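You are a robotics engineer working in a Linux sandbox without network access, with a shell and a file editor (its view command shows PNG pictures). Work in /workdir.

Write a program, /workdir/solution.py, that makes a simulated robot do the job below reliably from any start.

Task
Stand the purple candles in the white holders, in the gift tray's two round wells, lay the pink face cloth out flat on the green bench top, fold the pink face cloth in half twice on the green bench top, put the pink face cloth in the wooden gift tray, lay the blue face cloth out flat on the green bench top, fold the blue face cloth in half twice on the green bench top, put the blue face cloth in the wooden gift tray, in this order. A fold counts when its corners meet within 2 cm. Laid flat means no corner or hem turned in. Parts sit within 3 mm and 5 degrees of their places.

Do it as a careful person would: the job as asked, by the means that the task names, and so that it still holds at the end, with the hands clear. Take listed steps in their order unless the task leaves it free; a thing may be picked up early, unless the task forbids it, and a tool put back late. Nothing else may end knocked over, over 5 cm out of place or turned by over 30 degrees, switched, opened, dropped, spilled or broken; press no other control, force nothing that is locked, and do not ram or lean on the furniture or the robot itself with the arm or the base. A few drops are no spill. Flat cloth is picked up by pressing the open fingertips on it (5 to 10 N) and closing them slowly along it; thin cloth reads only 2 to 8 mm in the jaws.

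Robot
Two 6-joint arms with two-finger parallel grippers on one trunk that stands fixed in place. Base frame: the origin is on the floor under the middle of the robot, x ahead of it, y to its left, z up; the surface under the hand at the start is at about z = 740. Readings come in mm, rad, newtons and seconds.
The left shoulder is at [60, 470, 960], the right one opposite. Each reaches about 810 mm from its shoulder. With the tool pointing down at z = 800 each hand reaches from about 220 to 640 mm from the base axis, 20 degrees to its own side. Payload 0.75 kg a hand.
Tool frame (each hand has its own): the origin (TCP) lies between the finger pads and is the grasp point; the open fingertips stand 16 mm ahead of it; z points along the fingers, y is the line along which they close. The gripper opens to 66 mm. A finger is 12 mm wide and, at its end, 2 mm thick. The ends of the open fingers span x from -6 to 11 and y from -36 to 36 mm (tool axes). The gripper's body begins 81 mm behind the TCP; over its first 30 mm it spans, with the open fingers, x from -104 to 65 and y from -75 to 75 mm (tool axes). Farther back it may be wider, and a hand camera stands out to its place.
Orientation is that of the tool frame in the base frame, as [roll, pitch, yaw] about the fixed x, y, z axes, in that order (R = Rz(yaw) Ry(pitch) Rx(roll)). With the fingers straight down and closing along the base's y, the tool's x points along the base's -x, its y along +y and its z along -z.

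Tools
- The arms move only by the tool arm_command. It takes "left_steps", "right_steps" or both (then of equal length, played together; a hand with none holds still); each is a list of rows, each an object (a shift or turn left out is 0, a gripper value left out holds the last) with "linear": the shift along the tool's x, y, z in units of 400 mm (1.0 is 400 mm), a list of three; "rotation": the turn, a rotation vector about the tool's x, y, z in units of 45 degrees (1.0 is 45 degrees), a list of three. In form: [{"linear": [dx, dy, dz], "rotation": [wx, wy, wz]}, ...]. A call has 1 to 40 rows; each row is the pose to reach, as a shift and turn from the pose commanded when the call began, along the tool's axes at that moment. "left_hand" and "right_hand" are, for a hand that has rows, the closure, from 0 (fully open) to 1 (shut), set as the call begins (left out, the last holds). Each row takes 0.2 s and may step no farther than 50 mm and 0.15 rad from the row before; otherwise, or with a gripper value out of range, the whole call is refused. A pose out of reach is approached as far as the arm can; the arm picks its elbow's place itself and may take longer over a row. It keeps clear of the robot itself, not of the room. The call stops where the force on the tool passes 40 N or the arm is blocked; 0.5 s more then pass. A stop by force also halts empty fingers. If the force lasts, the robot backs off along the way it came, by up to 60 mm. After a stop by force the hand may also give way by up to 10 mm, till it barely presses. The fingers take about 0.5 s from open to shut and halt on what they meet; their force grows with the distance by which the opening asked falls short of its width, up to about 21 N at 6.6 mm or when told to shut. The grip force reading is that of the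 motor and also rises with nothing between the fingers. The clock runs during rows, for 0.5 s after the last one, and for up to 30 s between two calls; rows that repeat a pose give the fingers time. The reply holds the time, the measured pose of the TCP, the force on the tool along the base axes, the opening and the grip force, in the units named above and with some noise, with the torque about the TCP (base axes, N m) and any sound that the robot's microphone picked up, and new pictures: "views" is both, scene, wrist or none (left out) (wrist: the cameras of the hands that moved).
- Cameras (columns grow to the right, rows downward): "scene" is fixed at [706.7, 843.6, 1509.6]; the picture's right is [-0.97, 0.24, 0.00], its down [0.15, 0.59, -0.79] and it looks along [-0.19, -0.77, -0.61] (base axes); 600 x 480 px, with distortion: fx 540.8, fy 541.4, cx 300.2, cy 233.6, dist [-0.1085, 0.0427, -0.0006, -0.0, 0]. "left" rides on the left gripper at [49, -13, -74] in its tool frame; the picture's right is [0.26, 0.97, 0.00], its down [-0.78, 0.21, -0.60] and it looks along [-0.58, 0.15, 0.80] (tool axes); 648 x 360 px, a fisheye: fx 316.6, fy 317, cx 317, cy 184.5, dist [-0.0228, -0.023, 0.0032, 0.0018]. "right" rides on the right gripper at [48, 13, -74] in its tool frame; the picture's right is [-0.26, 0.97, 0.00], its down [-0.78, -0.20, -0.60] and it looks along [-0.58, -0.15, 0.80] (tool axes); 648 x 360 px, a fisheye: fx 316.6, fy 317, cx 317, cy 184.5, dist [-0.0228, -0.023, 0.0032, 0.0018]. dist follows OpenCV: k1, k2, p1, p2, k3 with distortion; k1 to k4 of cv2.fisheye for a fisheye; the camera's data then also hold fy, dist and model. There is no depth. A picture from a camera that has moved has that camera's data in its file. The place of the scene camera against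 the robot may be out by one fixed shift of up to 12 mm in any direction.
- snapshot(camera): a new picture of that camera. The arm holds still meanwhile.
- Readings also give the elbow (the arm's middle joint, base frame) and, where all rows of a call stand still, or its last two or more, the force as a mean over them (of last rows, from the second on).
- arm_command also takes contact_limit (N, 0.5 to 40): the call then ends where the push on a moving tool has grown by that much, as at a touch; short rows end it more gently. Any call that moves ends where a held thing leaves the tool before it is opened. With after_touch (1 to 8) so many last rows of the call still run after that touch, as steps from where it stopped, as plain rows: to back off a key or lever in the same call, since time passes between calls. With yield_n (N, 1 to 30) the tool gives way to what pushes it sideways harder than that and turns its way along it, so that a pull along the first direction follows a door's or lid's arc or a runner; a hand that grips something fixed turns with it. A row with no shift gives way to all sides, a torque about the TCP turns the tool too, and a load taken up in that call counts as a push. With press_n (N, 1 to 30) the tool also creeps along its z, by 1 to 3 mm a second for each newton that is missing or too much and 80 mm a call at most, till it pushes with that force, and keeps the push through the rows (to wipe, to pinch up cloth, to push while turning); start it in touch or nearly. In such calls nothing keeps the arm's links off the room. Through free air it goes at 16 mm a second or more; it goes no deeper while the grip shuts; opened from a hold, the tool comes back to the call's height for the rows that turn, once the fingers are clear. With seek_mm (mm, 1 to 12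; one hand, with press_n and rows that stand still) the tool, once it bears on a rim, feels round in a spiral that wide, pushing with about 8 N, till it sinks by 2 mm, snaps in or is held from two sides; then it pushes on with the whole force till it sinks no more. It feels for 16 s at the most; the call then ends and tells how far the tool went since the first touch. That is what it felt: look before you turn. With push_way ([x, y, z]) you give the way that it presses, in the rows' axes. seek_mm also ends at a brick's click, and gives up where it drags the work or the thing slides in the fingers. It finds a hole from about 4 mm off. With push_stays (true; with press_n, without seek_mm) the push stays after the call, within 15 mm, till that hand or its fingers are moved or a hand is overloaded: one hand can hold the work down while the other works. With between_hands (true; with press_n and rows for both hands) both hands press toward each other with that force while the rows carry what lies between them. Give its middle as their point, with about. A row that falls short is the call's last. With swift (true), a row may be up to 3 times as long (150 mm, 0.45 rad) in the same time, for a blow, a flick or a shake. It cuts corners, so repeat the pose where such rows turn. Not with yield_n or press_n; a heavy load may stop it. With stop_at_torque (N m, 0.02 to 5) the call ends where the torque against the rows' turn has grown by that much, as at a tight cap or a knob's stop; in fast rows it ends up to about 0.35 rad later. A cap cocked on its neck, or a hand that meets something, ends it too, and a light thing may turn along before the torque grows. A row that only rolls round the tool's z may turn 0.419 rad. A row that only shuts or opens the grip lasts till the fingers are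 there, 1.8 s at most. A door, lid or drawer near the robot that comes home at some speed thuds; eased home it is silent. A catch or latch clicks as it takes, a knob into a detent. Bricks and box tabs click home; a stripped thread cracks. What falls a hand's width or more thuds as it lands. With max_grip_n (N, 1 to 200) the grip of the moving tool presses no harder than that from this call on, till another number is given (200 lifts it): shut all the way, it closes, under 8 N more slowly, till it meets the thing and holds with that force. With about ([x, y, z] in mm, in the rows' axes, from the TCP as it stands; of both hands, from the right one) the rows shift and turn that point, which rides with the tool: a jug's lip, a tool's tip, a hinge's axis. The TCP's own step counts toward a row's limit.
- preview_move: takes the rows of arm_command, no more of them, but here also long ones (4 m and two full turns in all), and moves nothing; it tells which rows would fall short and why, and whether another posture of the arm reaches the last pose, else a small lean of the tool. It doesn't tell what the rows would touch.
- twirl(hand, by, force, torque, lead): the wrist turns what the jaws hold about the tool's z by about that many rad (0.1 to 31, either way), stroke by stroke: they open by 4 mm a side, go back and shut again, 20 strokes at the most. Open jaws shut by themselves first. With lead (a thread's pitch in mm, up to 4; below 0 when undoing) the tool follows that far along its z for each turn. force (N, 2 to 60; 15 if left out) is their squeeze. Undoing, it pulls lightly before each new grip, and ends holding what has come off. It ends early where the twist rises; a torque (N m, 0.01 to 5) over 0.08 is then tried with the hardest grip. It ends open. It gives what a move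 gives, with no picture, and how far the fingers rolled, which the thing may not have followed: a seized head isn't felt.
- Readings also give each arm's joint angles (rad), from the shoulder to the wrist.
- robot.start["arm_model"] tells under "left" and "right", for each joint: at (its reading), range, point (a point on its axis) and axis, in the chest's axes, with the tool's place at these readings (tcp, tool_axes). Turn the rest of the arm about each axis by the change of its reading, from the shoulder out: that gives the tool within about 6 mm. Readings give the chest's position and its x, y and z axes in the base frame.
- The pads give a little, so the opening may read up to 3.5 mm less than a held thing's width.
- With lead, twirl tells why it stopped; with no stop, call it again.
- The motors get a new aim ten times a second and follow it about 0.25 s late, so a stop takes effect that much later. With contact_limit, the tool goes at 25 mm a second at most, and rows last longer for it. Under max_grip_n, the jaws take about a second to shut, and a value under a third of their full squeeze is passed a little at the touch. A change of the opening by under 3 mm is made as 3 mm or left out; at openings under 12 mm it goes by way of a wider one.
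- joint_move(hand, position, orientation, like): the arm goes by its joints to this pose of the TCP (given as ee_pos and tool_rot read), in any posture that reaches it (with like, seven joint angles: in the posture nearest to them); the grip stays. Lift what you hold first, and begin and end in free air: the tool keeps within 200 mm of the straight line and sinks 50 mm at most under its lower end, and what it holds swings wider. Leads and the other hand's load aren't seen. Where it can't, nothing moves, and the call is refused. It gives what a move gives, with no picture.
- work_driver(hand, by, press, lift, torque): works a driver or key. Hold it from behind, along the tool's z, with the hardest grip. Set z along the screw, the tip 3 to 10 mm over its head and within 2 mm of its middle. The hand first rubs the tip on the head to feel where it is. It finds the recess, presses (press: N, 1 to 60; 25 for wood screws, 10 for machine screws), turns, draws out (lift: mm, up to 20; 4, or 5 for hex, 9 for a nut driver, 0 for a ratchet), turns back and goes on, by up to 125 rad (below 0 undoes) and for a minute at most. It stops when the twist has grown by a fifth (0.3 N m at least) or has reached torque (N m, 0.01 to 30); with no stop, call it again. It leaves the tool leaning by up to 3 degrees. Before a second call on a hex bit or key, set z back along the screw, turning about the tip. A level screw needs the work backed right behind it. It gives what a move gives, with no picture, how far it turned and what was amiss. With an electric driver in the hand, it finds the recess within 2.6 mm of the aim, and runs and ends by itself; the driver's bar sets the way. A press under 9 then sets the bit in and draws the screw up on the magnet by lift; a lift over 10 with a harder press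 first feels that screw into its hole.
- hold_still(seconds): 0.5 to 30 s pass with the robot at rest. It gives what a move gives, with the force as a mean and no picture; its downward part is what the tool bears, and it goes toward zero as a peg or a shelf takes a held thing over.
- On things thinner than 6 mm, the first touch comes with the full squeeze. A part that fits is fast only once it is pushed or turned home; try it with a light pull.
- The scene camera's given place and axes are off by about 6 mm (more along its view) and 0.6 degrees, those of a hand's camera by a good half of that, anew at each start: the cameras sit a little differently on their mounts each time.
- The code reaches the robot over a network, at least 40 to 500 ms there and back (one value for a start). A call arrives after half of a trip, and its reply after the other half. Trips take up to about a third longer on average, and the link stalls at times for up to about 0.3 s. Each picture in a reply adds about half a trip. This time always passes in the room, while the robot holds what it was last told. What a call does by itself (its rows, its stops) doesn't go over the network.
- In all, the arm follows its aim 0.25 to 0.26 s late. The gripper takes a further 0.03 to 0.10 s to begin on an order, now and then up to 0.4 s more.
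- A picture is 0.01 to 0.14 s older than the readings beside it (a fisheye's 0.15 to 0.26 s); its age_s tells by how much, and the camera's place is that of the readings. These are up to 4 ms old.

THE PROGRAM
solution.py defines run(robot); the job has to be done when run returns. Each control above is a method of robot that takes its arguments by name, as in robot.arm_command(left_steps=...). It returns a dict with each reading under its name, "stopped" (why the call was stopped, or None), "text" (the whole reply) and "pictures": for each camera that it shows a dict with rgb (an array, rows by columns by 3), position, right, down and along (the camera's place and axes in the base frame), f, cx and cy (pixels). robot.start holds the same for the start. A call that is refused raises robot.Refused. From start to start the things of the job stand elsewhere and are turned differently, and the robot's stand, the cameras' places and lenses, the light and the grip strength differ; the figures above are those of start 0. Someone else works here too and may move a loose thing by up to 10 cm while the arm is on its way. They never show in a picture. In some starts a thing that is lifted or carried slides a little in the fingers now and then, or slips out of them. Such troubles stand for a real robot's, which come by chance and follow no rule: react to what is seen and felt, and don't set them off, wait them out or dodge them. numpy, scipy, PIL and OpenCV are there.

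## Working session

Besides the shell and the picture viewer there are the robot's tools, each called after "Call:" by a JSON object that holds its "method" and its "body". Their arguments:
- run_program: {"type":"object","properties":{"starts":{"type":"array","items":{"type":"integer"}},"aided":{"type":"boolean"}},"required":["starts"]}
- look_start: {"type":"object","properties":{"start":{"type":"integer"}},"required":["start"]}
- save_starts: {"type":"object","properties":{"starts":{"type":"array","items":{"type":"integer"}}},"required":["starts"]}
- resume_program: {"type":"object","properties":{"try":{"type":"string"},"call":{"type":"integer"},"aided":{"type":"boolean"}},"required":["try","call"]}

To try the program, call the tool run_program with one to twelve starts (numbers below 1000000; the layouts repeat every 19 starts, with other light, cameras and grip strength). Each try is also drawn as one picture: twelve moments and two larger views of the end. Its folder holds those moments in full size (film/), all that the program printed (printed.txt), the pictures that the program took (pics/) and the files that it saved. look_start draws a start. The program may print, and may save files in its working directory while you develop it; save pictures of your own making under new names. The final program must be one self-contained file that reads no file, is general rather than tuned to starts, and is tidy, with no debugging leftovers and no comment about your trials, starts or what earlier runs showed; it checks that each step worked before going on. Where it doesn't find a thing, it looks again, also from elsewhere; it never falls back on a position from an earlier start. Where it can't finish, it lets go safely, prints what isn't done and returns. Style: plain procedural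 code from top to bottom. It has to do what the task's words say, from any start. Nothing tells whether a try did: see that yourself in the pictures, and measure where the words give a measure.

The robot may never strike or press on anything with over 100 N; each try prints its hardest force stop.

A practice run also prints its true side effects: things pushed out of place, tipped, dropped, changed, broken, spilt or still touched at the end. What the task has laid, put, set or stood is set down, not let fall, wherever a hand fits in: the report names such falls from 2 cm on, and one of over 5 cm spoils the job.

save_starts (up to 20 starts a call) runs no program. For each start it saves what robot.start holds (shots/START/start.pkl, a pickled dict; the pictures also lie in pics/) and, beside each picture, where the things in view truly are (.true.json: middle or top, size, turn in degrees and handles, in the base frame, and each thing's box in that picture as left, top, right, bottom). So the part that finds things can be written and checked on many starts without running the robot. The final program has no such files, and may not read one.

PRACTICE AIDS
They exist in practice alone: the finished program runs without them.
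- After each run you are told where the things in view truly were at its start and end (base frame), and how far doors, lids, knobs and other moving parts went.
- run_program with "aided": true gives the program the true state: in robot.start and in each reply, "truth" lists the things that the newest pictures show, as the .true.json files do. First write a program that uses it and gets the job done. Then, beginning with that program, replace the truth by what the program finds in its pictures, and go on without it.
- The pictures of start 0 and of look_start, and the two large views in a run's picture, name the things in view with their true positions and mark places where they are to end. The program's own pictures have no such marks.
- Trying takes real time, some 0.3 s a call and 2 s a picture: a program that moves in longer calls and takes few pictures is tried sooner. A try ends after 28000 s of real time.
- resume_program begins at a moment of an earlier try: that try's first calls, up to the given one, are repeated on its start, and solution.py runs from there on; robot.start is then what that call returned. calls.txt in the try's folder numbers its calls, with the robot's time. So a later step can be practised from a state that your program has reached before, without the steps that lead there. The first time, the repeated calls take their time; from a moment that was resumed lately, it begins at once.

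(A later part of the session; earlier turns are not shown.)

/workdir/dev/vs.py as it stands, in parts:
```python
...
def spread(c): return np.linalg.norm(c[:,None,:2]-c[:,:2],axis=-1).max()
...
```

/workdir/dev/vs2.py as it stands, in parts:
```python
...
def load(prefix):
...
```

```bash
cd /workdir/dev; cat > t40.py <<'E'
from vs2 import *
np.set_printoptions(precision=1, suppress=True, linewidth=200)
F,S=load(sys.argv[1])
cen=lambda c:(c[:,:2]-c[:,:2].mean(0)).ravel()
R=[]
for e in S:
    e['first']=any(f['run']==e['run'] and 'folds2' in f and np.all(f['folds2']==e['before']) for f in F)
    if 'lifted' not in e or e['lifted'][:,2].min()<20 or spread(e['before'])>33: continue
    k='folds2' if 'folds2' in e else 'folds3' if 'folds3' in e else None
    if k is None: continue
    e['tray']=k=='folds3'; e['after']=e[k]; e['d']=cen(e[k])-cen(e['before'])
    if spread(e[k])>60: continue
    R.append(e)
def st(name,L):
    if not L: return
    D=np.array([e['d'] for e in L]); print('%-12s n%2d'%(name,len(L)),'mean',D.mean(0),'sd',D.std(0),'rms sd %.1f'%np.sqrt(D.var(0).mean()),'dspread %.1f'%np.mean([spread(e['after'])-spread(e['before']) for e in L]))
st('all',R); st('first',[e for e in R if e['first']]); st('later bench',[e for e in R if not e['first'] and not e['tray']]); st('tray',[e for e in R if e['tray']])
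for k in ('s3','grip3','down','up'):
    for v in sorted({e['V'][k] for e in R}): st('%s %s'%(k,v),[e for e in R if e['V'][k]==v])
for s in 'DEK':
    for g in (9,200): st('%s %d'%(s,g),[e for e in R if e['V']['s3']==s and e['V']['grip3']==g])
for e in R:
    if e['first'] or e['tray']:
        V=e['V']; print(e['run'][9:],e['n'],'T' if e['tray'] else 'F',V['s3'],int(V['grip3']),V['down'],V['up'],'|',' '.join('%3d,%3d'%tuple(p) for p in cen(e['before']).reshape(4,2)),'|',' '.join('%3d,%3d'%tuple(p) for p in e['d'].reshape(4,2)),'| z',e['after'][:,2].astype(int).tolist(),int(spread(e['before'])),int(spread(e['after'])))
E
python3 t40.py 037; python3 mv.py 037 | cut -c1-200 | head -60
```

```text
all          n59 mean [-0.5  2.9  0.9 -1.   0.7 -0.8 -1.2 -1.1] sd [2.6 3.8 1.7 2.  1.3 1.7 2.2 2.3] rms sd 2.3 dspread 3.3
first        n18 mean [ 0.9  5.4  1.5 -1.6  0.8 -1.7 -3.2 -2.1] sd [2.1 3.9 1.4 1.7 1.  1.8 1.9 2.7] rms sd 2.2 dspread 4.8
later bench  n29 mean [-0.8  1.8  0.6 -0.6  0.5 -0.6 -0.4 -0.7] sd [2.8 3.4 1.9 2.2 1.5 1.8 1.9 2.1] rms sd 2.3 dspread 2.9
tray         n12 mean [-1.8  1.6  0.6 -0.9  1.1 -0.1  0.  -0.5] sd [1.7 2.1 1.3 1.  1.1 0.9 1.2 1.5] rms sd 1.4 dspread 2.2
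s3 D         n17 mean [-0.3  2.1  1.5 -1.5  0.4 -0.6 -1.5 -0. ] sd [3.2 2.5 1.6 2.  1.6 1.5 2.7 1.5] rms sd 2.2 dspread 4.0
s3 E         n23 mean [-0.5  2.8  0.6 -0.7  0.9 -0.7 -0.9 -1.4] sd [2.5 4.6 1.6 2.1 1.1 2.  2.  2.8] rms sd 2.5 dspread 3.6
s3 K         n19 mean [-0.6  3.7  0.8 -0.9  0.9 -1.1 -1.1 -1.6] sd [2.2 3.4 1.7 1.6 1.1 1.6 1.9 1.9] rms sd 2.0 dspread 2.4
grip3 9.0    n29 mean [-0.9  2.3  0.8 -0.7  0.6 -0.5 -0.5 -1.1] sd [3.  3.1 1.8 2.2 1.2 1.6 2.3 1.8] rms sd 2.2 dspread 3.3
grip3 200.0  n30 mean [-0.1  3.4  1.  -1.2  0.9 -1.1 -1.8 -1.1] sd [2.2 4.2 1.6 1.6 1.3 1.8 1.9 2.7] rms sd 2.3 dspread 3.4
down 0.8     n20 mean [-0.2  0.8  0.5 -0.3  0.7  0.1 -1.  -0.5] sd [2.1 3.9 2.2 2.2 1.3 1.7 2.1 2.7] rms sd 2.4 dspread 3.2
down 1.0     n22 mean [-0.2  4.2  0.9 -1.4  0.9 -1.4 -1.6 -1.4] sd [2.5 3.  1.1 1.7 1.3 1.7 2.5 2.1] rms sd 2.1 dspread 3.6
down 1.25    n17 mean [-1.1  3.7  1.4 -1.2  0.6 -1.2 -0.9 -1.2] sd [3.2 3.3 1.3 1.8 1.2 1.3 1.9 2. ] rms sd 2.1 dspread 3.2
up 0.1       n34 mean [-0.9  3.5  0.9 -0.8  0.9 -1.  -0.9 -1.7] sd [2.8 4.  1.7 2.2 1.3 1.9 2.1 2.4] rms sd 2.4 dspread 4.0
up 0.65      n25 mean [ 0.1  2.   0.9 -1.2  0.5 -0.5 -1.5 -0.2] sd [2.2 3.2 1.6 1.5 1.2 1.5 2.4 1.9] rms sd 2.0 dspread 2.3
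D 9          n 7 mean [-1.5  2.2  1.8 -1.6  0.1 -0.4 -0.5 -0.2] sd [4.1 1.8 1.8 2.5 1.5 1.5 2.9 1.8] rms sd 2.4 dspread 4.5
D 200        n10 mean [ 0.5  2.1  1.2 -1.3  0.6 -0.8 -2.3  0.1] sd [2.1 2.9 1.4 1.6 1.6 1.5 2.2 1.2] rms sd 1.9 dspread 3.6
E 9          n15 mean [-0.1  2.1  0.3 -0.3  0.5 -0.5 -0.7 -1.3] sd [2.6 3.9 1.7 2.3 1.1 1.8 2.4 2. ] rms sd 2.3 dspread 3.6
E 200        n 8 mean [-1.2  4.2  1.  -1.3  1.5 -1.2 -1.3 -1.6] sd [2.  5.5 1.2 1.5 1.  2.2 1.1 3.8] rms sd 2.7 dspread 3.7
K 9          n 7 mean [-1.8  2.9  0.6 -0.6  1.2 -0.8 -0.1 -1.5] sd [1.8 2.2 1.3 1.5 0.8 1.1 1.  0.8] rms sd 1.4 dspread 1.4
K 200        n12 mean [ 0.1  4.1  0.9 -1.1  0.7 -1.3 -1.7 -1.7] sd [2.  3.8 1.8 1.6 1.2 1.7 2.  2.3] rms sd 2.2 dspread 2.9
21 265 F D 9 0.8 0.1 |   0,  0   6, -2  -1, -1  -4,  4 |  -1,  0   2,  2   0,  1  -1, -3 | z [4, 9, 13, 23] 13 14
21 386 F K 9 1.25 0.1 |   0,  1   5, -3  -2, -2  -3,  4 |   0,  5   1, -1   1, -2  -1, -1 | z [3, 6, 13, 25] 11 13
21 432 T E 9 0.8 0.1 |   0,  8   7, -3  -1, -5  -6,  1 |  -2, -1   1, -1   1,  1   0,  2 | z [8, 10, 17, 28] 14 17
22 293 F E 9 1.25 0.1 |   1,  0   1, -4  -3, -1   0,  5 |  -1,  3   1, -2   1, -1  -1,  0 | z [3, 9, 13, 25] 10 12
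22 389 F D 9 1.0 0.65 |   0,  2  -2, -1   0, -3   2,  3 |   4,  4   3, -3  -1, -2  -6,  1 | z [3, 8, 14, 22] 7 13
22 419 T K 9 0.8 0.65 |   3,  8   3, -6  -1, -7  -6,  5 |   0,  5  -1, -2   1, -1   0, -1 | z [8, 8, 13, 27] 15 22
23 178 F K 200 1.0 0.1 |   0,  2   5, -2  -1, -7  -4,  7 |   3,  3   1,  0   0,  0  -6, -1 | z [3, 8, 11, 25] 14 19
23 343 F K 200 1.25 0.1 |   1, -1   6, -2  -3, -5  -4,  8 |   0,  3   0, -2   1, -1  -2,  0 | z [3, 7, 13, 20] 14 16
23 388 T E 200 0.8 0.65 |   0,  5   9, -7  -1, -6  -8,  8 |  -1,  0   0,  0   1,  0   0,  0 | z [8, 9, 18, 25] 23 24
24 255 F K 200 1.0 0.65 |   2,  0  -2,  2   3,-10  -3,  8 |   2,  9   0, -4   0, -1  -3, -4 | z [3, 9, 19, 22] 19 20
24 300 T K 9 1.0 0.1 |  -1, 15   0,  0   4,-15  -3,  0 |  -4,  4   1, -2   2,  0   0, -2 | z [8, 9, 14, 21] 31 38
26 208 F K 200 1.0 0.65 |   3,  1   7, -5  -5,  0  -5,  4 |   0,  3   1, -1   0, -1  -2,  0 | z [3, 6, 10, 19] 16 20
26 253 T K 9 1.25 0.1 |   2,  2  13, -9  -6,  1  -9,  5 |  -1,  2   0,  0   0,  0   0, -2 | z [9, 9, 16, 22] 26 25
26 370 F D 200 0.8 0.65 |   0,  1   8, -6  -2, -3  -6,  8 |   1, -2   4,  0   0,  1  -6,  1 | z [3, 9, 18, 17] 20 30
26 384 T D 9 1.25 0.65 |   1, -1  13, -5  -1, -1 -12,  9 |  -1,  0   1, -2   0,  0   0,  2 | z [8, 13, 23, 22] 30 33
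27 189 F E 200 1.25 0.1 |  -1, -4   3, -4   5, -3  -6, 13 |  -4,  8   3,  0   1, -2   0, -5 | z [6, 9, 14, 16] 20 19
27 351 T E 200 0.8 0.65 |   5,  4  -3, -6  -1, -7  -1,  9 |  -1,  0   2,  0   2,  1  -2,  0 | z [8, 9, 15, 27] 16 15
28 232 F E 200 0.8 0.1 |   3,  6  10,  0  -4, -4  -9,  0 |  -1, 11   0,  0   3, -4  -1, -6 | z [3, 3, 5, 10] 20 28
28 276 T E 9 1.25 0.1 |  -1, 19   9,  0   0, -8  -7, -9 |  -3,  1   1,  0   1,  0   1, -2 | z [9, 8, 9, 14] 29 33
28 351 F K 200 1.0 0.1 |   5,  5   8,  0 -10, -3  -4, -2 |   0, 13   1,  0   1, -5  -1, -7 | z [3, 3, 4, 14] 19 31
28 366 T K 9 1.25 0.65 |   5, 19  10,  0  -9, -8  -6, -9 |  -4,  0   2,  0   0,  1   1,  0 | z [8, 8, 8, 17] 31 28
29 186 F E 9 1.0 0.1 |   0,  0   7, -1  -3, -3  -3,  3 |   1,  6   2, -2   2, -3  -5,  0 | z [3, 6, 10, 21] 12 19
29 232 T K 200 0.8 0.65 |   0,  8  10, -1   0, -8 -11,  1 |   0,  2   0,  0   0,  0  -1, -1 | z [8, 8, 11, 19] 22 24
29 365 F D 200 1.0 0.65 |   2,  3   3,  0  -4, -5  -2,  1 |   2,  4   0,  0   1, -2  -3, -2 | z [3, 8, 11, 22] 11 17
31 159 F D 200 1.25 0.1 |   0, -6   0, -8  -1,  4   2, 10 |   2,  3   1, -4   0,  0  -4,  2 | z [3, 13, 17, 26] 18 25
31 305 F E 9 1.0 0.65 |   0,  1   0,  3   0,-10   0,  5 |   3,  4   0, -2   0,  0  -3, -2 | z [3, 9, 17, 27] 16 16
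31 350 T D 200 1.0 0.1 |   1, 13   1,  0   0,-10  -3, -3 |  -3,  2   0, -1   3, -1   0,  0 | z [8, 8, 11, 29] 23 27
33 158 F E 200 1.25 0.1 |   6,  0   1,  2  -2, -8  -4,  6 |   1,  7   0, -2   0, -1  -2, -4 | z [3, 7, 11, 23] 15 18
33 315 F E 9 1.25 0.1 |   5,  1   4,  0  -8, -1  -1,  1 |   2,  9   3, -3   0, -3  -5, -3 | z [3, 3, 5, 13] 13 21
33 359 T E 9 0.8 0.1 |  13,  4   3,  2  -9, -3  -6, -2 |   0,  1  -1,  0   0,  0   1,  0 | z [8, 8, 8, 16] 24 25
start21 150 FORCE row 5 (left hand): th l 375,297,18 W40 r 328,100,20 W39 rows 5
start21 172 ('holder', 0) [ 1. -2.  0.] tilt 0 l 316,-89,48 W40 rows 6
start21 172 ('tray', 0) [ 1. -2.  0.] tilt 0 l 316,-89,48 W40 rows 6
start21 175 ('holder', 0) [ 0. -3.  0.] tilt 0 l 316,-76,25 W40 rows 2
start21 175 ('holder', 1) [ 0. -5.  0.] tilt 0 l 316,-76,25 W40 rows 2
start21 175 ('tray', 0) [-1. -2.  0.] tilt 0 l 316,-76,25 W40 rows 2
start21 272 FORCE row 3 (right hand): t r 341,66,19 W21 P rows 3
start21 323 ('tray', 0) [-1. -3.  0.] tilt 0 r 587,-282,108 W34 rows 7
start22 183 FORCE row 5 (left hand): th l 274,181,18 W40 r 384,5,14 W40 rows 5
start22 185 FORCE row 1 (right hand): t l 275,181,18 W5 r 386,6,14 W24 P rows 4
start22 193 FORCE row 1 (right hand): t l 281,192,20 W6 r 383,5,13 W9 P rows 4
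start22 232 FORCE row 1 (left hand): th l 278,87,18 W29 r 329,-86,17 W4 P rows 4
start22 240 FORCE row 1 (left hand): th l 262,82,18 W3 r 310,-92,18 W3 P rows 4
start22 299 FORCE row 3 (right hand): t r 304,55,22 W44 P rows 3
start22 397 FORCE row 1 (right hand): t r 296,43,12 W14 P rows 6
start23 170 FORCE row 1 (left hand): th l 369,196,23 W7 P rows 4
start25 170 FORCE row 1 (left hand): th l 294,140,19 W29 r 323,-66,20 W4 P rows 4
start26 180 FORCE row 1 (right hand): t l 302,108,18 W3 r 298,-100,18 W30 P rows 4
start26 229 FORCE row 3 (right hand): t r 338,34,19 W42 P rows 3
start28 239 FORCE row 3 (right hand): t r 360,50,28 W27 P rows 3
start28 269 FORCE row 3 (right hand): t r 337,47,28 W28 P rows 3
start28 284 FORCE row 1 (right hand): t r 331,50,25 W17 P rows 6
start29 373 FORCE row 1 (right hand): t r 339,44,19 W11 P rows 4
start31 215 FORCE row 1 (left hand): th l 558,236,17 W24 P rows 4
start31 342 FORCE row 3 (right hand): t r 338,51,21 W41 P rows 3
start33 216 ('tray', 0) [-1. -2.  0.] tilt 0 r 581,-368,108 W34 rows 7
```

```bash
cd /workdir/dev; cat t36.py; cat t38.py; cat ../src/p4_seecloth.py; grep -n "tail\|fold 2 at\|dragged\|scooped left\|folds [12]\|look_at_tray" ../runs/037_start25/dbg.txt | cut -c1-200
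```

```text
from vs2 import *
import json
np.set_printoptions(precision=1, suppress=True, linewidth=200)
F,S=load(sys.argv[1])
def nums(s): return np.array([float(v) for v in re.findall(r'-?\d+\.?\d*',s)])
X=[]
for e in F:
    if 'folds2' not in e: continue
    lines=[l for l in open('../runs/'+e['run']+'/dbg.txt') if e['n']<=int(l[1:].split()[0])<=e['N']['folds2']] 
    f2=[l for l in lines if 'fold 2 at' in l][-1]; v=nums(f2.split('fold 2 at')[1]); tip,edge=v[:3],v[4:6]
    tl=[l for l in lines if '] tail' in l][-1]; v=nums(tl.split('tail')[1]); tip0=v[3:6]
    c=e['folds2']; d=e['dragged']; c1=e['folds1']
    own=np.r_[c[[2,3],0].min()-c[[0,1],0].min(), c[3,1]-c[[0,1],1].min()]
    tail=c[[0,1],:2].min(0)
    top=np.r_[c[[2,3],0].min(),c[3,1]]
    print(e['run'][9:].rjust(3),e['n'],'own',own,'tip-edge',tip[:2]-edge,'z %.0f'%(tip[2]-740),'edge-true',edge-tail,'tip-top',tip[:2]-top,'drag: tip-nl',tip0-np.r_[d[3,:2],740],'nlz',d[3,2],'dep',e['depth'],'w',e['w'],'tailmove',tail-d[[0,1],:2].min(0),'z',c[:,2], f2.split()[-1])
    X.append(np.r_[own,tip[:2]-edge,edge-tail,tip[:2]-top,tip[2],e['depth'],e['w'],c[3,2],(c1[2]-c1[3])[:2]])
X=np.array(X); print(X.mean(0)); print(X.std(0)); np.set_printoptions(precision=2); print(np.corrcoef(X.T)[:2])
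from vs2 import *
from t3 import load as loadlog, restore, reply_of
from off import *
np.set_printoptions(precision=1, suppress=True, linewidth=220)
F,S=load.__globals__['load'](sys.argv[1]) if False else __import__('vs2').load(sys.argv[1])
def nums(s): return np.array([float(v) for v in re.findall(r'-?\d+\.?\d*',s)])
X=[]; cache={}
for e in F:
    if 'folds1' not in e or 'down' not in e: continue
    lines=[l for l in open('../runs/'+e['run']+'/dbg.txt') if e['n']<=int(l[1:].split()[0])<=e['N']['folds1']] 
    g=nums([l for l in lines if '] goals' in l][-1].split('goals')[1]); t=nums([l for l in lines if 'taut tips' in l][-1].split('tips')[1])
    L=cache.setdefault(e['run'],loadlog('../runs/'+e['run'])); restore(L[e['N']['arc']]); take_readings(L[e['N']['down']])
    for i,(h,top,low) in enumerate((('left',2,3),('right',1,0))):
        goal=g[2*i:2*i+2]; taut=t[3*i:3*i+3]; tip=tip_of(rig[h]['pose']); gath=g[4+i]
        c=e['folds1']; err=(c[top]-c[low])[:2]
        want=goal+[gath-1.5+3.5*SIDE[h],-SIDE[h]*17-6]
        row=np.r_[err,tip[:2]-want,tip[2]-740,goal-e['arc'][low,:2],tip[:2]-c[top,:2],gath,e['pw'][-2+i],(c[low]-e['arc'][low])[:2],c[top,2],(e['down'][top]-c[top])]
        X.append(np.r_[i,row])
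        print(e['run'][9:].rjust(3),h[0],'err',err,'track',row[2:5],'sight',row[5:7],'tip-top',row[7:9],'g',gath,'w',row[10],'lowmove',row[11:13],'z',row[13],'down-final',row[14:])
X=np.array(X)
for i in (0,1):
    Y=X[X[:,0]==i][:,1:]; np.set_printoptions(precision=1); print(Y.mean(0)); print(Y.std(0)); np.set_printoptions(precision=2); print(np.corrcoef(Y.T)[:2])
# ---------------------------------------------------------------- seeing cloth

def cloth_colour(pic, name):
    """Where the picture has the cloth's colour, which fades toward white in bright light."""
    red, blue = pic['red'], pic['blue']
    faded = (red < -0.02) & (blue > 0.1) if name == 'blue' else (red > 0.03) & (blue > -0.04) & (blue < 0.14 + 0.3 * red)
    return (colour(pic, name) > 0) | (faded & (pic['log'].max(axis=2) > np.log(140.0)))


def cloth_plan(pic, name, points, foot=0.0):
    """For points of a plan: +1 under the cloth, -1 beside it and 0 where the picture doesn't tell."""
    other = (pic['greenness'] > 0.08) | (pic['log'].max(axis=2) > np.log(50.0))
    signs = np.where(cloth_colour(pic, name), 1.0, -1.0 * other) * ~covered_by(pic, filled_wells())
    plan = np.minimum(plan_view(pic, signs, points, foot), plan_view(pic, signs, points, foot + LAYER))
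    low, high = world['bench']
    known = np.all((points > low - [60.0, -4.0]) & (points < high + [0.0, -4.0 if name == 'blue' else 60.0]), axis=-1)
    if pic['camera'] in HANDS:
        rays = (at_height(points, foot) - pic['position']) @ rig[pic['camera']]['axes']
        known &= rays[..., 0] > -0.42 * rays[..., 2]   # farther on, the fingers are in the way
    return (plan * known).astype(np.float32)


def cloth_outline(pic, name, foot=0.0, region=None):
    """The cloth's outline on the bench, counterclockwise in steps of 2 mm; None if it doesn't show."""
    low, high = world['bench'] + [[-60.0], [60.0]] if region is None else region
    plan = cloth_plan(pic, name, grid(low, high, 1.5), foot)
    patch = biggest_patch(cv2.GaussianBlur(plan, (0, 0), 1.0) > 0.1)
    if patch.sum() < 1500:
        return None
    contours, _ = cv2.findContours(patch.astype(np.uint8), cv2.RETR_EXTERNAL, cv2.CHAIN_APPROX_NONE)
    points = low + 1.5 * max(contours, key=len)[:, 0, ::-1]
    points = sum(np.roll(points, k, axis=0) for k in (-1, 0, 1)) / 3
    way = np.r_[0.0, np.cumsum(length(np.diff(points, axis=0)))]
    return np.stack([np.interp(np.arange(0.0, way[-1], 2.0), way, values) for values in points.T], axis=1)


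def area(outline):
    return cv2.contourArea(outline.astype(np.float32))


def side_of(direction, way):
    """An edge's direction and the direction into the cloth, for an edge that runs with (1) or against (-1) the outline."""
    return unit(direction), turned(unit(direction), way * np.pi / 2)


def outline_corners(outline):
    """The outline's corners, each with its two sides and with how much it looks like a corner of the cloth (0 to 1)."""
    def chords(near, far):
        return [np.roll(outline, -way * far, axis=0) - np.roll(outline, -way * near, axis=0) for way in (1, -1)]

    def bends(near, far):
        after, before = chords(near, far)
        return wrap(bearing(after.T) - bearing(-before.T))

    bend, sharp, true_bend = bends(0, 10), bends(1, 6), bends(3, 16)
    corners = []
    for index in np.flatnonzero((bend == maximum_filter1d(bend, 21, mode='wrap')) & (bend > 0.55)):
        sides = [side_of(chord[index], way) for chord, way in zip(chords(3, 16), (1, -1))]
        rightness = np.interp(true_bend[index], [0.7, 1.15, 1.45, 1.8, 2.4], [0.05, 0.4, 1.0, 1.0, 0.6])
        sharpness = np.clip(sharp[index] / max(true_bend[index], 0.7) / 0.85, 0.3, 1.0)
        place = outline[index] - 3.0 * unit(sides[0][0] + sides[1][0])
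        corners.append({'index': index, 'place': place, 'sides': sides, 'inset': 17.0, 'merit': rightness * sharpness})
    return corners


def straight_run(outline, index, way):
    """The points of the outline from one of them on, as far as they keep close to a straight line."""
    points = outline[(index + way * np.arange(min(150, len(outline) // 2))) % len(outline)] - outline[index]
    count = 2
    while count < len(points) and np.abs(points[:count] @ turned(unit(points[count]), np.pi / 2)).max() < 9.0:
        count += 1
    return outline[index] + points[:count]


def rectangle(outline, forward=(1.0, 0.0)):
    """The outline as a rectangle: its middle, its axis nearest to forward, its sides along and across that, and its misfit."""
    angle = np.radians(cv2.minAreaRect(outline.astype(np.float32))[2])
    axis = max((heading(angle + k * np.pi / 2) for k in range(4)), key=lambda direction: direction @ forward)
    axes = np.array([axis, turned(axis, np.pi / 2)])
    local = outline @ axes.T
    low, high = np.percentile(local, [8, 92], axis=0)
    beyond = np.maximum(low - local, local - high).max(axis=1)
    gaps = [length(local - corner).min() for corner in itertools.product(*zip(low, high))]
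    return {'middle': (low + high) / 2 @ axes, 'axes': axes, 'sides': high - low,
            'misfit': max(np.abs(beyond).max(), max(gaps))}


def corner_of(shape, far, left, inset):
    """A rectangle's corner (far and left are 1 or -1), held across the side that runs to the left or the right."""
    forward, sideways = -far * shape['axes'][0], -left * shape['axes'][1]
    place = shape['middle'] + shape['sides'] / 2 * [far, left] @ shape['axes']
    return {'place': place, 'sides': [(sideways, forward), (forward, sideways)], 'inset': inset}


def edge_hold(place, side):
    return {'place': place, 'sides': [side, (-side[0], side[1])], 'inset': 0.0}


def other_side(hold):
    return {**hold, 'sides': hold['sides'][::-1]}


def sight_hold(pic, name, hold, search, swing=0.45):
    """Put a corner or a point of an edge where the picture shows it; False if there is none near."""
    is_corner, arm = hold['inset'] > 0.0, 28 if pic['camera'] in HANDS else 50
    offsets = grid([-search - arm] * 2, [search + arm + 1] * 2, 1.0)
    plan = cloth_plan(pic, name, hold['place'] + offsets)
    known, window, total = (plan != 0).astype(np.float32), grid((-arm, -arm), (arm + 1, arm + 1), 1.0), 0.0
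    for along, inward in hold['sides']:
        responses = []
        for angle in np.linspace(-swing, swing, 9):
            u, v = window @ turned(along, angle), window @ turned(inward, angle)
            strips = [((u > 0) & (u < arm) & (np.abs(v) < 5.0)) * np.clip(sign * v, 0.0, 1.0) for sign in (1, -1)]
            inner, outer = (strip / strip.sum() for strip in strips)
            in_view = np.minimum(cv2.filter2D(known, -1, inner), cv2.filter2D(known, -1, outer))
            contrast = np.minimum(cv2.filter2D(plan, -1, inner - outer) / 2, in_view)
            responses.append(contrast / np.maximum(in_view, 0.6) - 0.1 * abs(angle))
        total = total + np.max(responses, axis=0) / 2
    astray = length(offsets) > search if is_corner else np.abs(offsets @ hold['sides'][0][0]) > 1.0
    scores = (total - 0.15 * (length(offsets) / search) ** 2 - 9.0 * astray).ravel()
    best = scores.argmax()
    dbg('quiet sight', pic['camera'], hold['place'], offsets.reshape(-1, 2)[best], float(total.ravel()[best]))
    if total.ravel()[best] < 0.5:
        return False
    hold['place'] = hold['place'] + offsets.reshape(-1, 2)[best]
    return True


3:[3 9s] look_at_tray left 106 [ 0.2 -1.5 -0.5] [13.  -2.1 -2. ] [-0.9  0.8 -1.4]
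4:[5 16s] look_at_tray right 172 [-1.  -0.1 -2.2] [14.6 -0.1  0.8] [1.7 0.9 1.7]
198:[195 420s] TRUTH folds 1 pink 266,-146,11 274,-154,3 296,103,3 296,102,14 sides [11, 258, 1, 250] spread 257 open 0.51 top 21
203:[201 436s] scooped left z 2.5 depth 16.7 W 7.00 lean 0.15
205:[202 439s] TRUTH dragged pink 240,47,11 247,39,3 304,264,24 307,265,39 sides [11, 232, 3, 228] spread 233 open 0.48 top 50
206:[202 439s] tail [283.1  30.4] False W 5.70 tip [336.7 251.2 759.3]
208:[204 445s] fold 2 at [314.5  58.3 776. ] W 5.70 edge [274.1  31.4] True
209:[207 452s] TRUTH folds 2 pink 240,47,11 247,39,3 269,34,22 272,16,17 sides [11, 23, 18, 45] spread 44 open 0.28 top 35
294:[294 696s] TRUTH folds 1 blue 311,-159,19 317,-157,5 308,100,5 298,95,16 sides [6, 257, 11, 254] spread 259 open 0.52 top 22
299:[300 712s] scooped left z -0.0 depth 13.2 W 5.90 lean 0.15
301:[301 715s] TRUTH dragged blue 241,49,19 249,45,4 318,264,20 312,272,34 sides [9, 230, 10, 234] spread 235 open 0.48 top 44
302:[301 715s] tail [286.6  33.5] False W 5.40 tip [340.1 254.2 758.6]
304:[303 721s] fold 2 at [317.5  58.7 775.8] W 5.40 edge [276.6  32.5] True
305:[306 729s] TRUTH folds 2 blue 242,49,19 249,45,4 283,34,24 272,17,14 sides [8, 36, 20, 44] spread 43 open 0.29 top 48
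316:[312 748s] TRUTH folds 2 blue 242,49,19 249,45,4 283,34,24 272,17,14 sides [8, 36, 20, 44] spread 43 open 0.29 top 48
323:[316 762s] TRUTH folds 2 blue 242,49,19 249,45,4 283,34,24 272,17,14 sides [8, 36, 20, 44] spread 43 open 0.29 top 48
```

```bash
cd /workdir; cat src/p2_vision.py
```

```text
# ---------------------------------------------------------------- pictures

def picture(camera, reply=None):
    """A camera's picture (from the reply, else a new one) with its calibrated place and its colour maps."""
    if reply is None or camera not in (reply.get('pictures') or {}):
        reply = rig['robot'].snapshot(camera=camera)
    pic = dict(reply['pictures'][camera], camera=camera)
    pic['axes'] = np.array([pic['right'], pic['down'], pic['along']], float)
    pic['position'] = np.array(pic['position'], float)
    if camera == 'scene':
        pic['position'] += rig['scene_shift']
        pic['axes'] = pic['axes'] @ rig['scene_turn'].T
    else:
        arm = rig[camera]
        change = arm['axes'] @ arm['read_axes'].T
        pic['position'] = arm['pose'][:3] + change @ (pic['position'] - arm['read_at']) + arm['axes'] @ arm['mount']
        pic['axes'] = pic['axes'] @ change.T
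    pic['log'] = np.log(cv2.GaussianBlur(np.asarray(pic['rgb'], np.float32), (0, 0), 0.8) + 8.0)
    pic['log'] -= rig['cast'].get(camera, 0.0)
    red, blue = pic['log'][..., 0] - pic['log'][..., 1], pic['log'][..., 2] - pic['log'][..., 1]
    pic.update(red=red, blue=blue, hue=np.degrees(np.arctan2(blue, red)), chroma=np.hypot(red, blue),
               greenness=-(red + blue) / 2)
    dark = ((pic['log'].max(axis=2) < np.log(46.0)) & ((blue < 0.15) | (pic['chroma'] < 0.25))).astype(np.uint8)
    pic['dark'] = cv2.morphologyEx(dark, cv2.MORPH_OPEN, np.ones((7, 7), np.uint8)) > 0
    return pic


def colour(pic, name):
    low, high, chroma = HUES[name]
    in_hue = (pic['hue'] - low) % 360 < high - low
    return (in_hue & (pic['chroma'] > chroma) & (pic['log'].max(axis=2) > np.log(36.0))).astype(np.float32)


def balance_colours():
    """Take each camera's colour cast from how it shows the green bench top."""
    for camera in ('scene',) + HANDS:
        pic = picture(camera, rig['robot'].start)
        green = pic['log'][colour(pic, 'green') > 0]
        if len(green) > 5000:
            rig['cast'][camera] = (np.median(green - green[:, 1:2], axis=0) - BENCH_GREEN).astype(np.float32)


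def project(pic, points):
    x, y, z = np.moveaxis((points - pic['position']) @ pic['axes'].T, -1, 0)
    k = pic['dist']
    if pic['model'] == 'fisheye':
        radius = np.hypot(x, y) + 1e-9
        angle = np.arctan2(radius, z)
        scale = angle * np.polyval([k[3], k[2], k[1], k[0], 1.0], np.minimum(angle, 1.3) ** 2) / radius
        u, v = x * scale, y * scale
    else:
        x, y = x / np.maximum(z, 1.0), y / np.maximum(z, 1.0)
        square = x * x + y * y
        scale = np.polyval([k[4], k[1], k[0], 1.0], square)
        u = x * scale + 2 * k[2] * x * y + k[3] * (square + 2 * x * x)
        v = y * scale + 2 * k[3] * x * y + k[2] * (square + 2 * y * y)
    return np.stack([pic['cx'] + pic['f'] * u, pic['cy'] + pic['fy'] * v], axis=-1)


def sample(image, pixels, outside=0.0):
    pixels = pixels.astype(np.float32)
    return cv2.remap(np.asarray(image, np.float32), pixels[..., 0], pixels[..., 1], cv2.INTER_LINEAR,
                     borderValue=outside)


def grid(low, high, step):
    """Points of a plan of the bench: the first index runs along x, the second along y."""
    return np.stack(np.meshgrid(np.arange(low[0], high[0], step), np.arange(low[1], high[1], step), indexing='ij'), -1)


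def at_height(xy, height):
    xy = np.asarray(xy, float)
    return np.concatenate([xy, np.full(xy.shape[:-1] + (1,), TABLE + height)], axis=-1)


def plan_view(pic, image, points, height, outside=0.0):
    return sample(image, project(pic, at_height(points, height)), outside)


def biggest_patch(mask):
    count, labels, stats, _ = cv2.connectedComponentsWithStats(mask.astype(np.uint8))
    return labels == 1 + np.argmax(stats[1:, cv2.CC_STAT_AREA]) if count > 1 else np.zeros(mask.shape, bool)


# ---------------------------------------------------------------- fitting models to edges

def line_edges(start, end, count):
    points = np.linspace(start, end, 2 * count + 1)[1::2]
    return np.stack([points, points + unit(np.subtract(end, start))], axis=1)


def circle_edges(middle, radius, count, arc=(0.0, 2 * np.pi)):
    angles = np.linspace(*arc, count, endpoint=False)[:, None] + [0.0, 0.03]
    return np.add(middle, radius * np.stack([np.cos(angles), np.sin(angles), 0 * angles], axis=-1))


def displaced(points, motion, pivot):
    return pivot + (points - pivot) @ turn(motion[:3]).T + motion[3:]


def fit_edges(pic, edges, pivot, spread, widths, motion=np.zeros(6), hidden=None):
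    """The rigid motion (turn about pivot, shift) that lays a model's edges on the picture's, and how many then fit."""
    blind = cv2.dilate((pic['dark'] if hidden is None else pic['dark'] | hidden).astype(np.uint8), np.ones((7, 7)))
    index = np.arange(len(edges))
    for width in widths:
        pixels = project(pic, displaced(edges, motion, pivot))
        normals = unit(pixels[:, 1] - pixels[:, 0])[:, ::-1] * [-1.0, 1.0]
        offsets = np.arange(-width - 1.0, width + 1.1, 0.5)
        across = pixels[:, :1] + normals[:, None] * offsets[:, None]
        profile, offsets = np.exp(sample(pic['log'], across)), offsets[2:-2]
        profile /= profile.mean(axis=(1, 2), keepdims=True)
        unseen = sample(blind, across, 1.0)[:, 2:-2] > 0
        contrast = length(profile[:, 4:] - profile[:, :-4]) * ~unseen
        best = np.clip((contrast * np.exp(-0.5 * (offsets / width) ** 2)).argmax(axis=1), 1, len(offsets) - 2)
        before, peak, after = (contrast[index, best + k] for k in (-1, 0, 1))
        found = (peak > 0.1) & (peak >= np.maximum(before, after)) & ~unseen[:, len(offsets) // 2]
        offset = offsets[best] + 0.25 * (before - after) / np.minimum(before - 2 * peak + after, -1e-6)
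        targets, normals = (pixels[:, 0] + normals * offset[:, None])[found], normals[found]

        def misses(trial):
            gaps = ((project(pic, displaced(edges[found, 0], trial, pivot)) - targets) * normals).sum(axis=1)
            return np.r_[np.sign(gaps) * np.sqrt(2 * np.log1p((gaps / 0.7) ** 2)) * 0.5, trial / spread]

        result = least_squares(misses, motion, x_scale=spread, max_nfev=20)
        motion = result.x
    return motion, int((np.abs(result.fun[:-6]) < 0.6).sum())


# ---------------------------------------------------------------- the tray, the bench and the hands' calibration

def from_tray(points):
    """Tray frame to base frame."""
    x, y, yaw = world['tray']
    return np.asarray(points, float) @ turn(UP * yaw).T + [x, y, TABLE]


def to_tray(points):
    x, y, yaw = world['tray']
    return (np.asarray(points, float) - [x, y, TABLE]) @ turn(UP * yaw)


def tray_outline(pic):
    """Samples of the tray's outline as this camera sees it, and the outward directions there (tray frame)."""
    eye = to_tray(pic['position'])
    edges, outward = [], []
    for axis, sign in itertools.product((0, 1), (-1, 1)):
        out = np.eye(3)[axis] * sign
        along = np.eye(3)[1 - axis] * TRAY_HALF[1 - axis]
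        top = BLOCK_HEIGHT if (axis, sign) == (0, -1) else TRAY_HEIGHT
        middle = out * TRAY_HALF[axis] + UP * (0.0 if eye @ out > TRAY_HALF[axis] else top)
        edges.append(line_edges(middle - along, middle + along, 30 if axis else 18))
        outward += [out] * len(edges[-1])
    return np.concatenate(edges), np.array(outward)


def tray_edges(pic):
    (x, y), wall, top, block = TRAY_HALF, TRAY_WALL, TRAY_HEIGHT, BLOCK_HEIGHT
    edges = [tray_outline(pic)[0], line_edges([x - wall, wall - y, top], [x - wall, y - wall, top], 12),
             line_edges([BLOCK_END, wall - y, block], [BLOCK_END, y - wall, block], 14)]
    for sign in (-1, 1):
        edges.append(line_edges([-x, sign * (y - wall), top], [x - wall, sign * (y - wall), top], 30))
        if sign * to_tray(pic['position'])[1] > y:
            edges.append(line_edges([-x, sign * y, top], [x, sign * y, top], 30))
    for well, filled in zip(WELLS, world['filled']):
        if not filled:
            edges.append(circle_edges(np.r_[well, block], WELL_RADIUS, 36))
    return from_tray(np.concatenate(edges))


def align_tray(pic, pivot, spread, hidden=None):
    """The motion of the tray's model that fits the picture: first by its colour against the bench, then by edges."""
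    outline, outward = tray_outline(pic)
    woodness = (colour(pic, 'wood') - colour(pic, 'green')) * (1.0 if hidden is None else ~hidden)
    random = np.random.default_rng(0)
    motion, scatter, fits = np.zeros(6), spread * 1.3, []
    for margin in (20.0, 16.0, 12.0, 9.0, 7.0, 5.0, 4.0, 3.0, 3.0, 2.0, 2.0, 2.0):
        probes = from_tray(np.array([outline[:, 0] - outward * margin, outline[:, 0] + outward * margin]))
        trials = motion + random.normal(size=(400, 6)) * scatter
        pixels = project(pic, pivot + np.einsum('tij,spj->tspi', turn(trials[:, :3]), probes - pivot) + trials[:, None, None, 3:])
        smooth = cv2.GaussianBlur(woodness, (0, 0), 0.4 * margin)
        scores = (sample(smooth, pixels[:, 0]) - sample(smooth, pixels[:, 1])).sum(axis=1)
        best = trials[np.argsort(0.5 * ((trials / spread) ** 2).sum(axis=1) - scores)[:25]]
        motion, scatter = best.mean(axis=0), 0.4 * scatter + 0.6 * best.std(axis=0)
    for start in [motion, np.zeros(6), *best[:3]]:
        fits.append(fit_edges(pic, tray_edges(pic), pivot, spread, (5, 3, 2, 2), start, hidden))
    return max(fits, key=lambda fit: fit[1])


def find_bench(pic):
    """Find the green top in a scene picture and level the camera by its edges; False if it doesn't show."""
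    points = grid((100.0, -900.0), (1200.0, 900.0), 3.0)
    green = (plan_view(pic, colour(pic, 'green'), points, 0.0) > 0.5).astype(np.uint8)
    green = biggest_patch(cv2.morphologyEx(green, cv2.MORPH_OPEN, np.ones((3, 3))))
    if green.sum() < 15000:
        return False
    middle = at_height(np.percentile(points[green], [0.1, 99.9], axis=0).mean(axis=0), 0.0)
    corners = middle + np.array([[-1, -1, 0], [1, -1, 0], [1, 1, 0], [-1, 1, 0]]) * np.r_[BENCH_HALF, 0.0]
    edges = np.concatenate([line_edges(corners[k - 1], corners[k], 50) for k in range(4)])
    mask = dict(pic, log=cv2.GaussianBlur(colour(pic, 'green'), (0, 0), 1.0)[..., None] * np.ones(3), dark=pic['dark'] & False)
    motion, count = fit_edges(mask, edges, middle, np.array([0.012, 0.012, 0.03, 30.0, 30.0, 20.0]), (20, 12, 7, 4, 3))
    dbg('bench', count, np.degrees(motion[:3]), motion[3:])
    if count < 60:
        return False
    levelling = turn(-motion[:3] * [1, 1, 0])
    rig['scene_turn'] = levelling @ rig['scene_turn']
    offset = pic['position'] - middle - motion[3:]
    rig['scene_shift'] = rig['scene_shift'] + UP * (TABLE + (levelling @ offset)[2] - pic['position'][2])
    world['bench'] = (pic['position'] - levelling @ offset)[:2] + [-BENCH_HALF, BENCH_HALF]
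    return True


def find_tray(pic):
    """Find the tray in a scene picture; False if it doesn't show."""
    points = grid(*world['bench'], 3.0)
    wood = cv2.blur(plan_view(pic, colour(pic, 'wood'), points, TRAY_HEIGHT / 2), (5, 5)) > 0.3
    wood = biggest_patch(cv2.morphologyEx(wood.astype(np.uint8), cv2.MORPH_OPEN, np.ones((21, 21))))
    known, guesses, fits = world.get('tray'), [], []
    if wood.sum() > 2000:
        middle, sides, angle = cv2.minAreaRect(points[wood].astype(np.float32))
        yaw = np.radians(angle) + (np.pi / 2 if sides[1] > sides[0] else 0.0)
        guesses = [np.r_[middle, wrap(yaw + end)] for end in (0.0, np.pi)]
    if known is not None:
        guesses = [known] + [guess for guess in guesses if np.cos(guess[2] - known[2]) > 0.0]
    for guess in guesses:
        world['tray'] = guess
        motion, count = align_tray(pic, at_height(guess[:2], 0.0), np.array([0.003, 0.003, 0.03, 8.0, 8.0, 0.5]))
        fits.append((count, guess + motion[[3, 4, 2]]))
    count, found = max(fits, key=lambda fit: fit[0], default=(0, None))
    world['tray'] = found if count > 90 else known
    dbg('tray', [f[0] for f in fits], found)
    return count > 90


def on_bench(xy, margin):
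    low, high = world['bench']
    return np.all((xy > low + margin) & (xy < high - margin), axis=-1)


def calibrate_mount(hand, pic):
    """Correct the camera's place on the hand by where the tips of the open fingers show."""
    arm, step = rig[hand], 0.25
    outline = grid((-10.0, -8.0), (16.1, 12.1), step)
    x, y = outline[..., 0], outline[..., 1]
    finger = ((y > 0) & (x < 8.0 - 0.33 * y) & (y > -0.45 * (2.0 + x))).astype(np.float32)
    tips = []
    for sign in (-1, 1):
        window = (grid((-18.0, -16.0), (24.1, 20.1), step) + [0.0, OPEN / 2]) * [1, sign]
        points = np.concatenate([window, np.full(window.shape[:2] + (1,), FINGERTIP[2])], axis=-1)
        seen = sample(pic['log'].max(axis=2) < np.log(62.0), project(pic, arm['pose'][:3] + points @ arm['axes'].T))
        _, quality, _, (column, row) = cv2.minMaxLoc(cv2.matchTemplate(seen, finger, cv2.TM_CCOEFF_NORMED))
        if quality < 0.8:
            return False
        tips.append([row * step - 8.0, sign * (OPEN / 2 + column * step - 8.0), FINGERTIP[2]])
    eye = arm['axes'].T @ (pic['position'] - arm['pose'][:3])
    scale = OPEN / (tips[1][1] - tips[0][1])
    arm['mount'] = arm['mount'] + UP * FINGERTIP[2] - (np.mean(tips, axis=0) - eye) * scale - eye
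    return True


def correct_hand(hand, motion):
    """Take a motion of the tray's model about the TCP as an error of the hand's pose."""
    arm = rig[hand]
    arm['tilt'] = arm['tilt'] - arm_plane(hand, arm['read_at'], arm['read_axes']).T @ motion[:3]
    arm['shift'] = arm['shift'] - turn(-motion[:3]) @ motion[3:]
    update_pose(hand)


# ---------------------------------------------------------------- holders and candles

def ring_mean(image, inner, outer, step):
    reach = int(np.ceil(outer / step))
    radius = length(grid((-reach, -reach), (reach + 1, reach + 1), 1.0)) * step
    kernel = ((radius >= inner) & (radius <= outer)).astype(np.float32)
    return cv2.filter2D(image, -1, kernel / kernel.sum())


def part_scores(pic, kind, points, step, foot=0.0):
    """For each point of a plan, how much the picture looks like an upright part standing there (0 to 1)."""
    radius, height = PARTS[kind]['radius'], PARTS[kind]['height']
    if kind == 'candle':
        top, middle, low = (plan_view(pic, colour(pic, 'purple'), points, foot + height * k) for k in (1.0, 0.65, 0.3))
        body = np.minimum.reduce([ring_mean(view, 0.0, radius - 2.0, step) for view in (top, middle, low)])
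        return body - 0.4 * ring_mean(top, radius + 1.0, radius + 6.0, step)
    grey = ((pic['greenness'] < 0.12) & (pic['chroma'] < 0.33) & ~pic['dark']).astype(np.float32)
    grey, light = (plan_view(pic, image, points, foot + height) for image in (grey, pic['log'].min(axis=2)))
    rim = ring_mean(light, HOLDER_BORE + 0.5, radius - 0.5, step)
    contrast = np.minimum(rim - ring_mean(light, 13.0, HOLDER_BORE - 2.0, step),
                          rim - ring_mean(light, radius + 2.0, radius + 7.0, step))
    return ring_mean(grey, 0.0, radius, step) * np.tanh(np.maximum(contrast, 0.0) / 0.3)


def find_parts(pic, kind, low, high, step=2.0):
    """Places of up to two upright parts that stand on the bench within a rectangle, the clearest first."""
    points = grid(np.subtract(low, 35.0), np.add(high, 35.0), step)
    in_tray = np.all(np.abs(to_tray(at_height(points, 0.0))[..., :2]) < TRAY_HALF + 8.0, axis=-1)
    inside = np.all((points >= low) & (points <= high), axis=-1) & on_bench(points, -15.0) & ~in_tray
    scores, places = part_scores(pic, kind, points, step) * inside, []
    while len(places) < 2 and scores.max() > 0.4:
        places.append(points.reshape(-1, 2)[scores.argmax()])
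        dbg('quiet', kind, places[-1], scores.max())
        scores = scores * (length(points - places[-1]) > 36.0)
    return places


def part_edges(kind, top, axis, eye):
    """The edges of a part, seen from eye, whose top face has its middle at top."""
    radius, height = PARTS[kind]['radius'], PARTS[kind]['height']
    frame = turn(np.cross(UP, axis))
    view = frame.T @ (eye - top)
    facing, half = bearing(view), np.arccos(min(1.0, radius / length(view[:2])))
    if kind == 'holder':
        edges = [circle_edges(-0.5 * UP, radius - 0.2, 48), circle_edges(-0.7 * UP, HOLDER_BORE, 48)]
    else:
        edges = [circle_edges(0.0 * UP, radius - 1.4, 24, (facing - 1.1, facing + 1.1)),
                 circle_edges(-1.2 * UP, radius, 40, (facing + 1.5, facing + 2 * np.pi - 1.5))]
    if half > 0.5:
        edges.append(circle_edges((2.5 - height) * UP, radius - 0.5, 16, (facing - 0.8 * half, facing + 0.8 * half)))
        for sign in (-1, 1):
            side = np.r_[radius * heading(facing + sign * half), 0.0]
            edges.append(line_edges(side - 8.0 * UP, side + (6.0 - height) * UP, 8))
    return top + np.concatenate(edges) @ frame.T


def fit_part(pic, kind, top, axis, spread):
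    """Refine the middle of a part's top face and its axis; also gives how many edge points fit."""
    for widths in ((10, 6, 4), (3, 2, 2)):
        motion, count = fit_edges(pic, part_edges(kind, top, axis, pic['position']), top, spread, widths)
        top, axis = top + motion[3:], turn(motion[:3]) @ axis
    return top, axis, count
```

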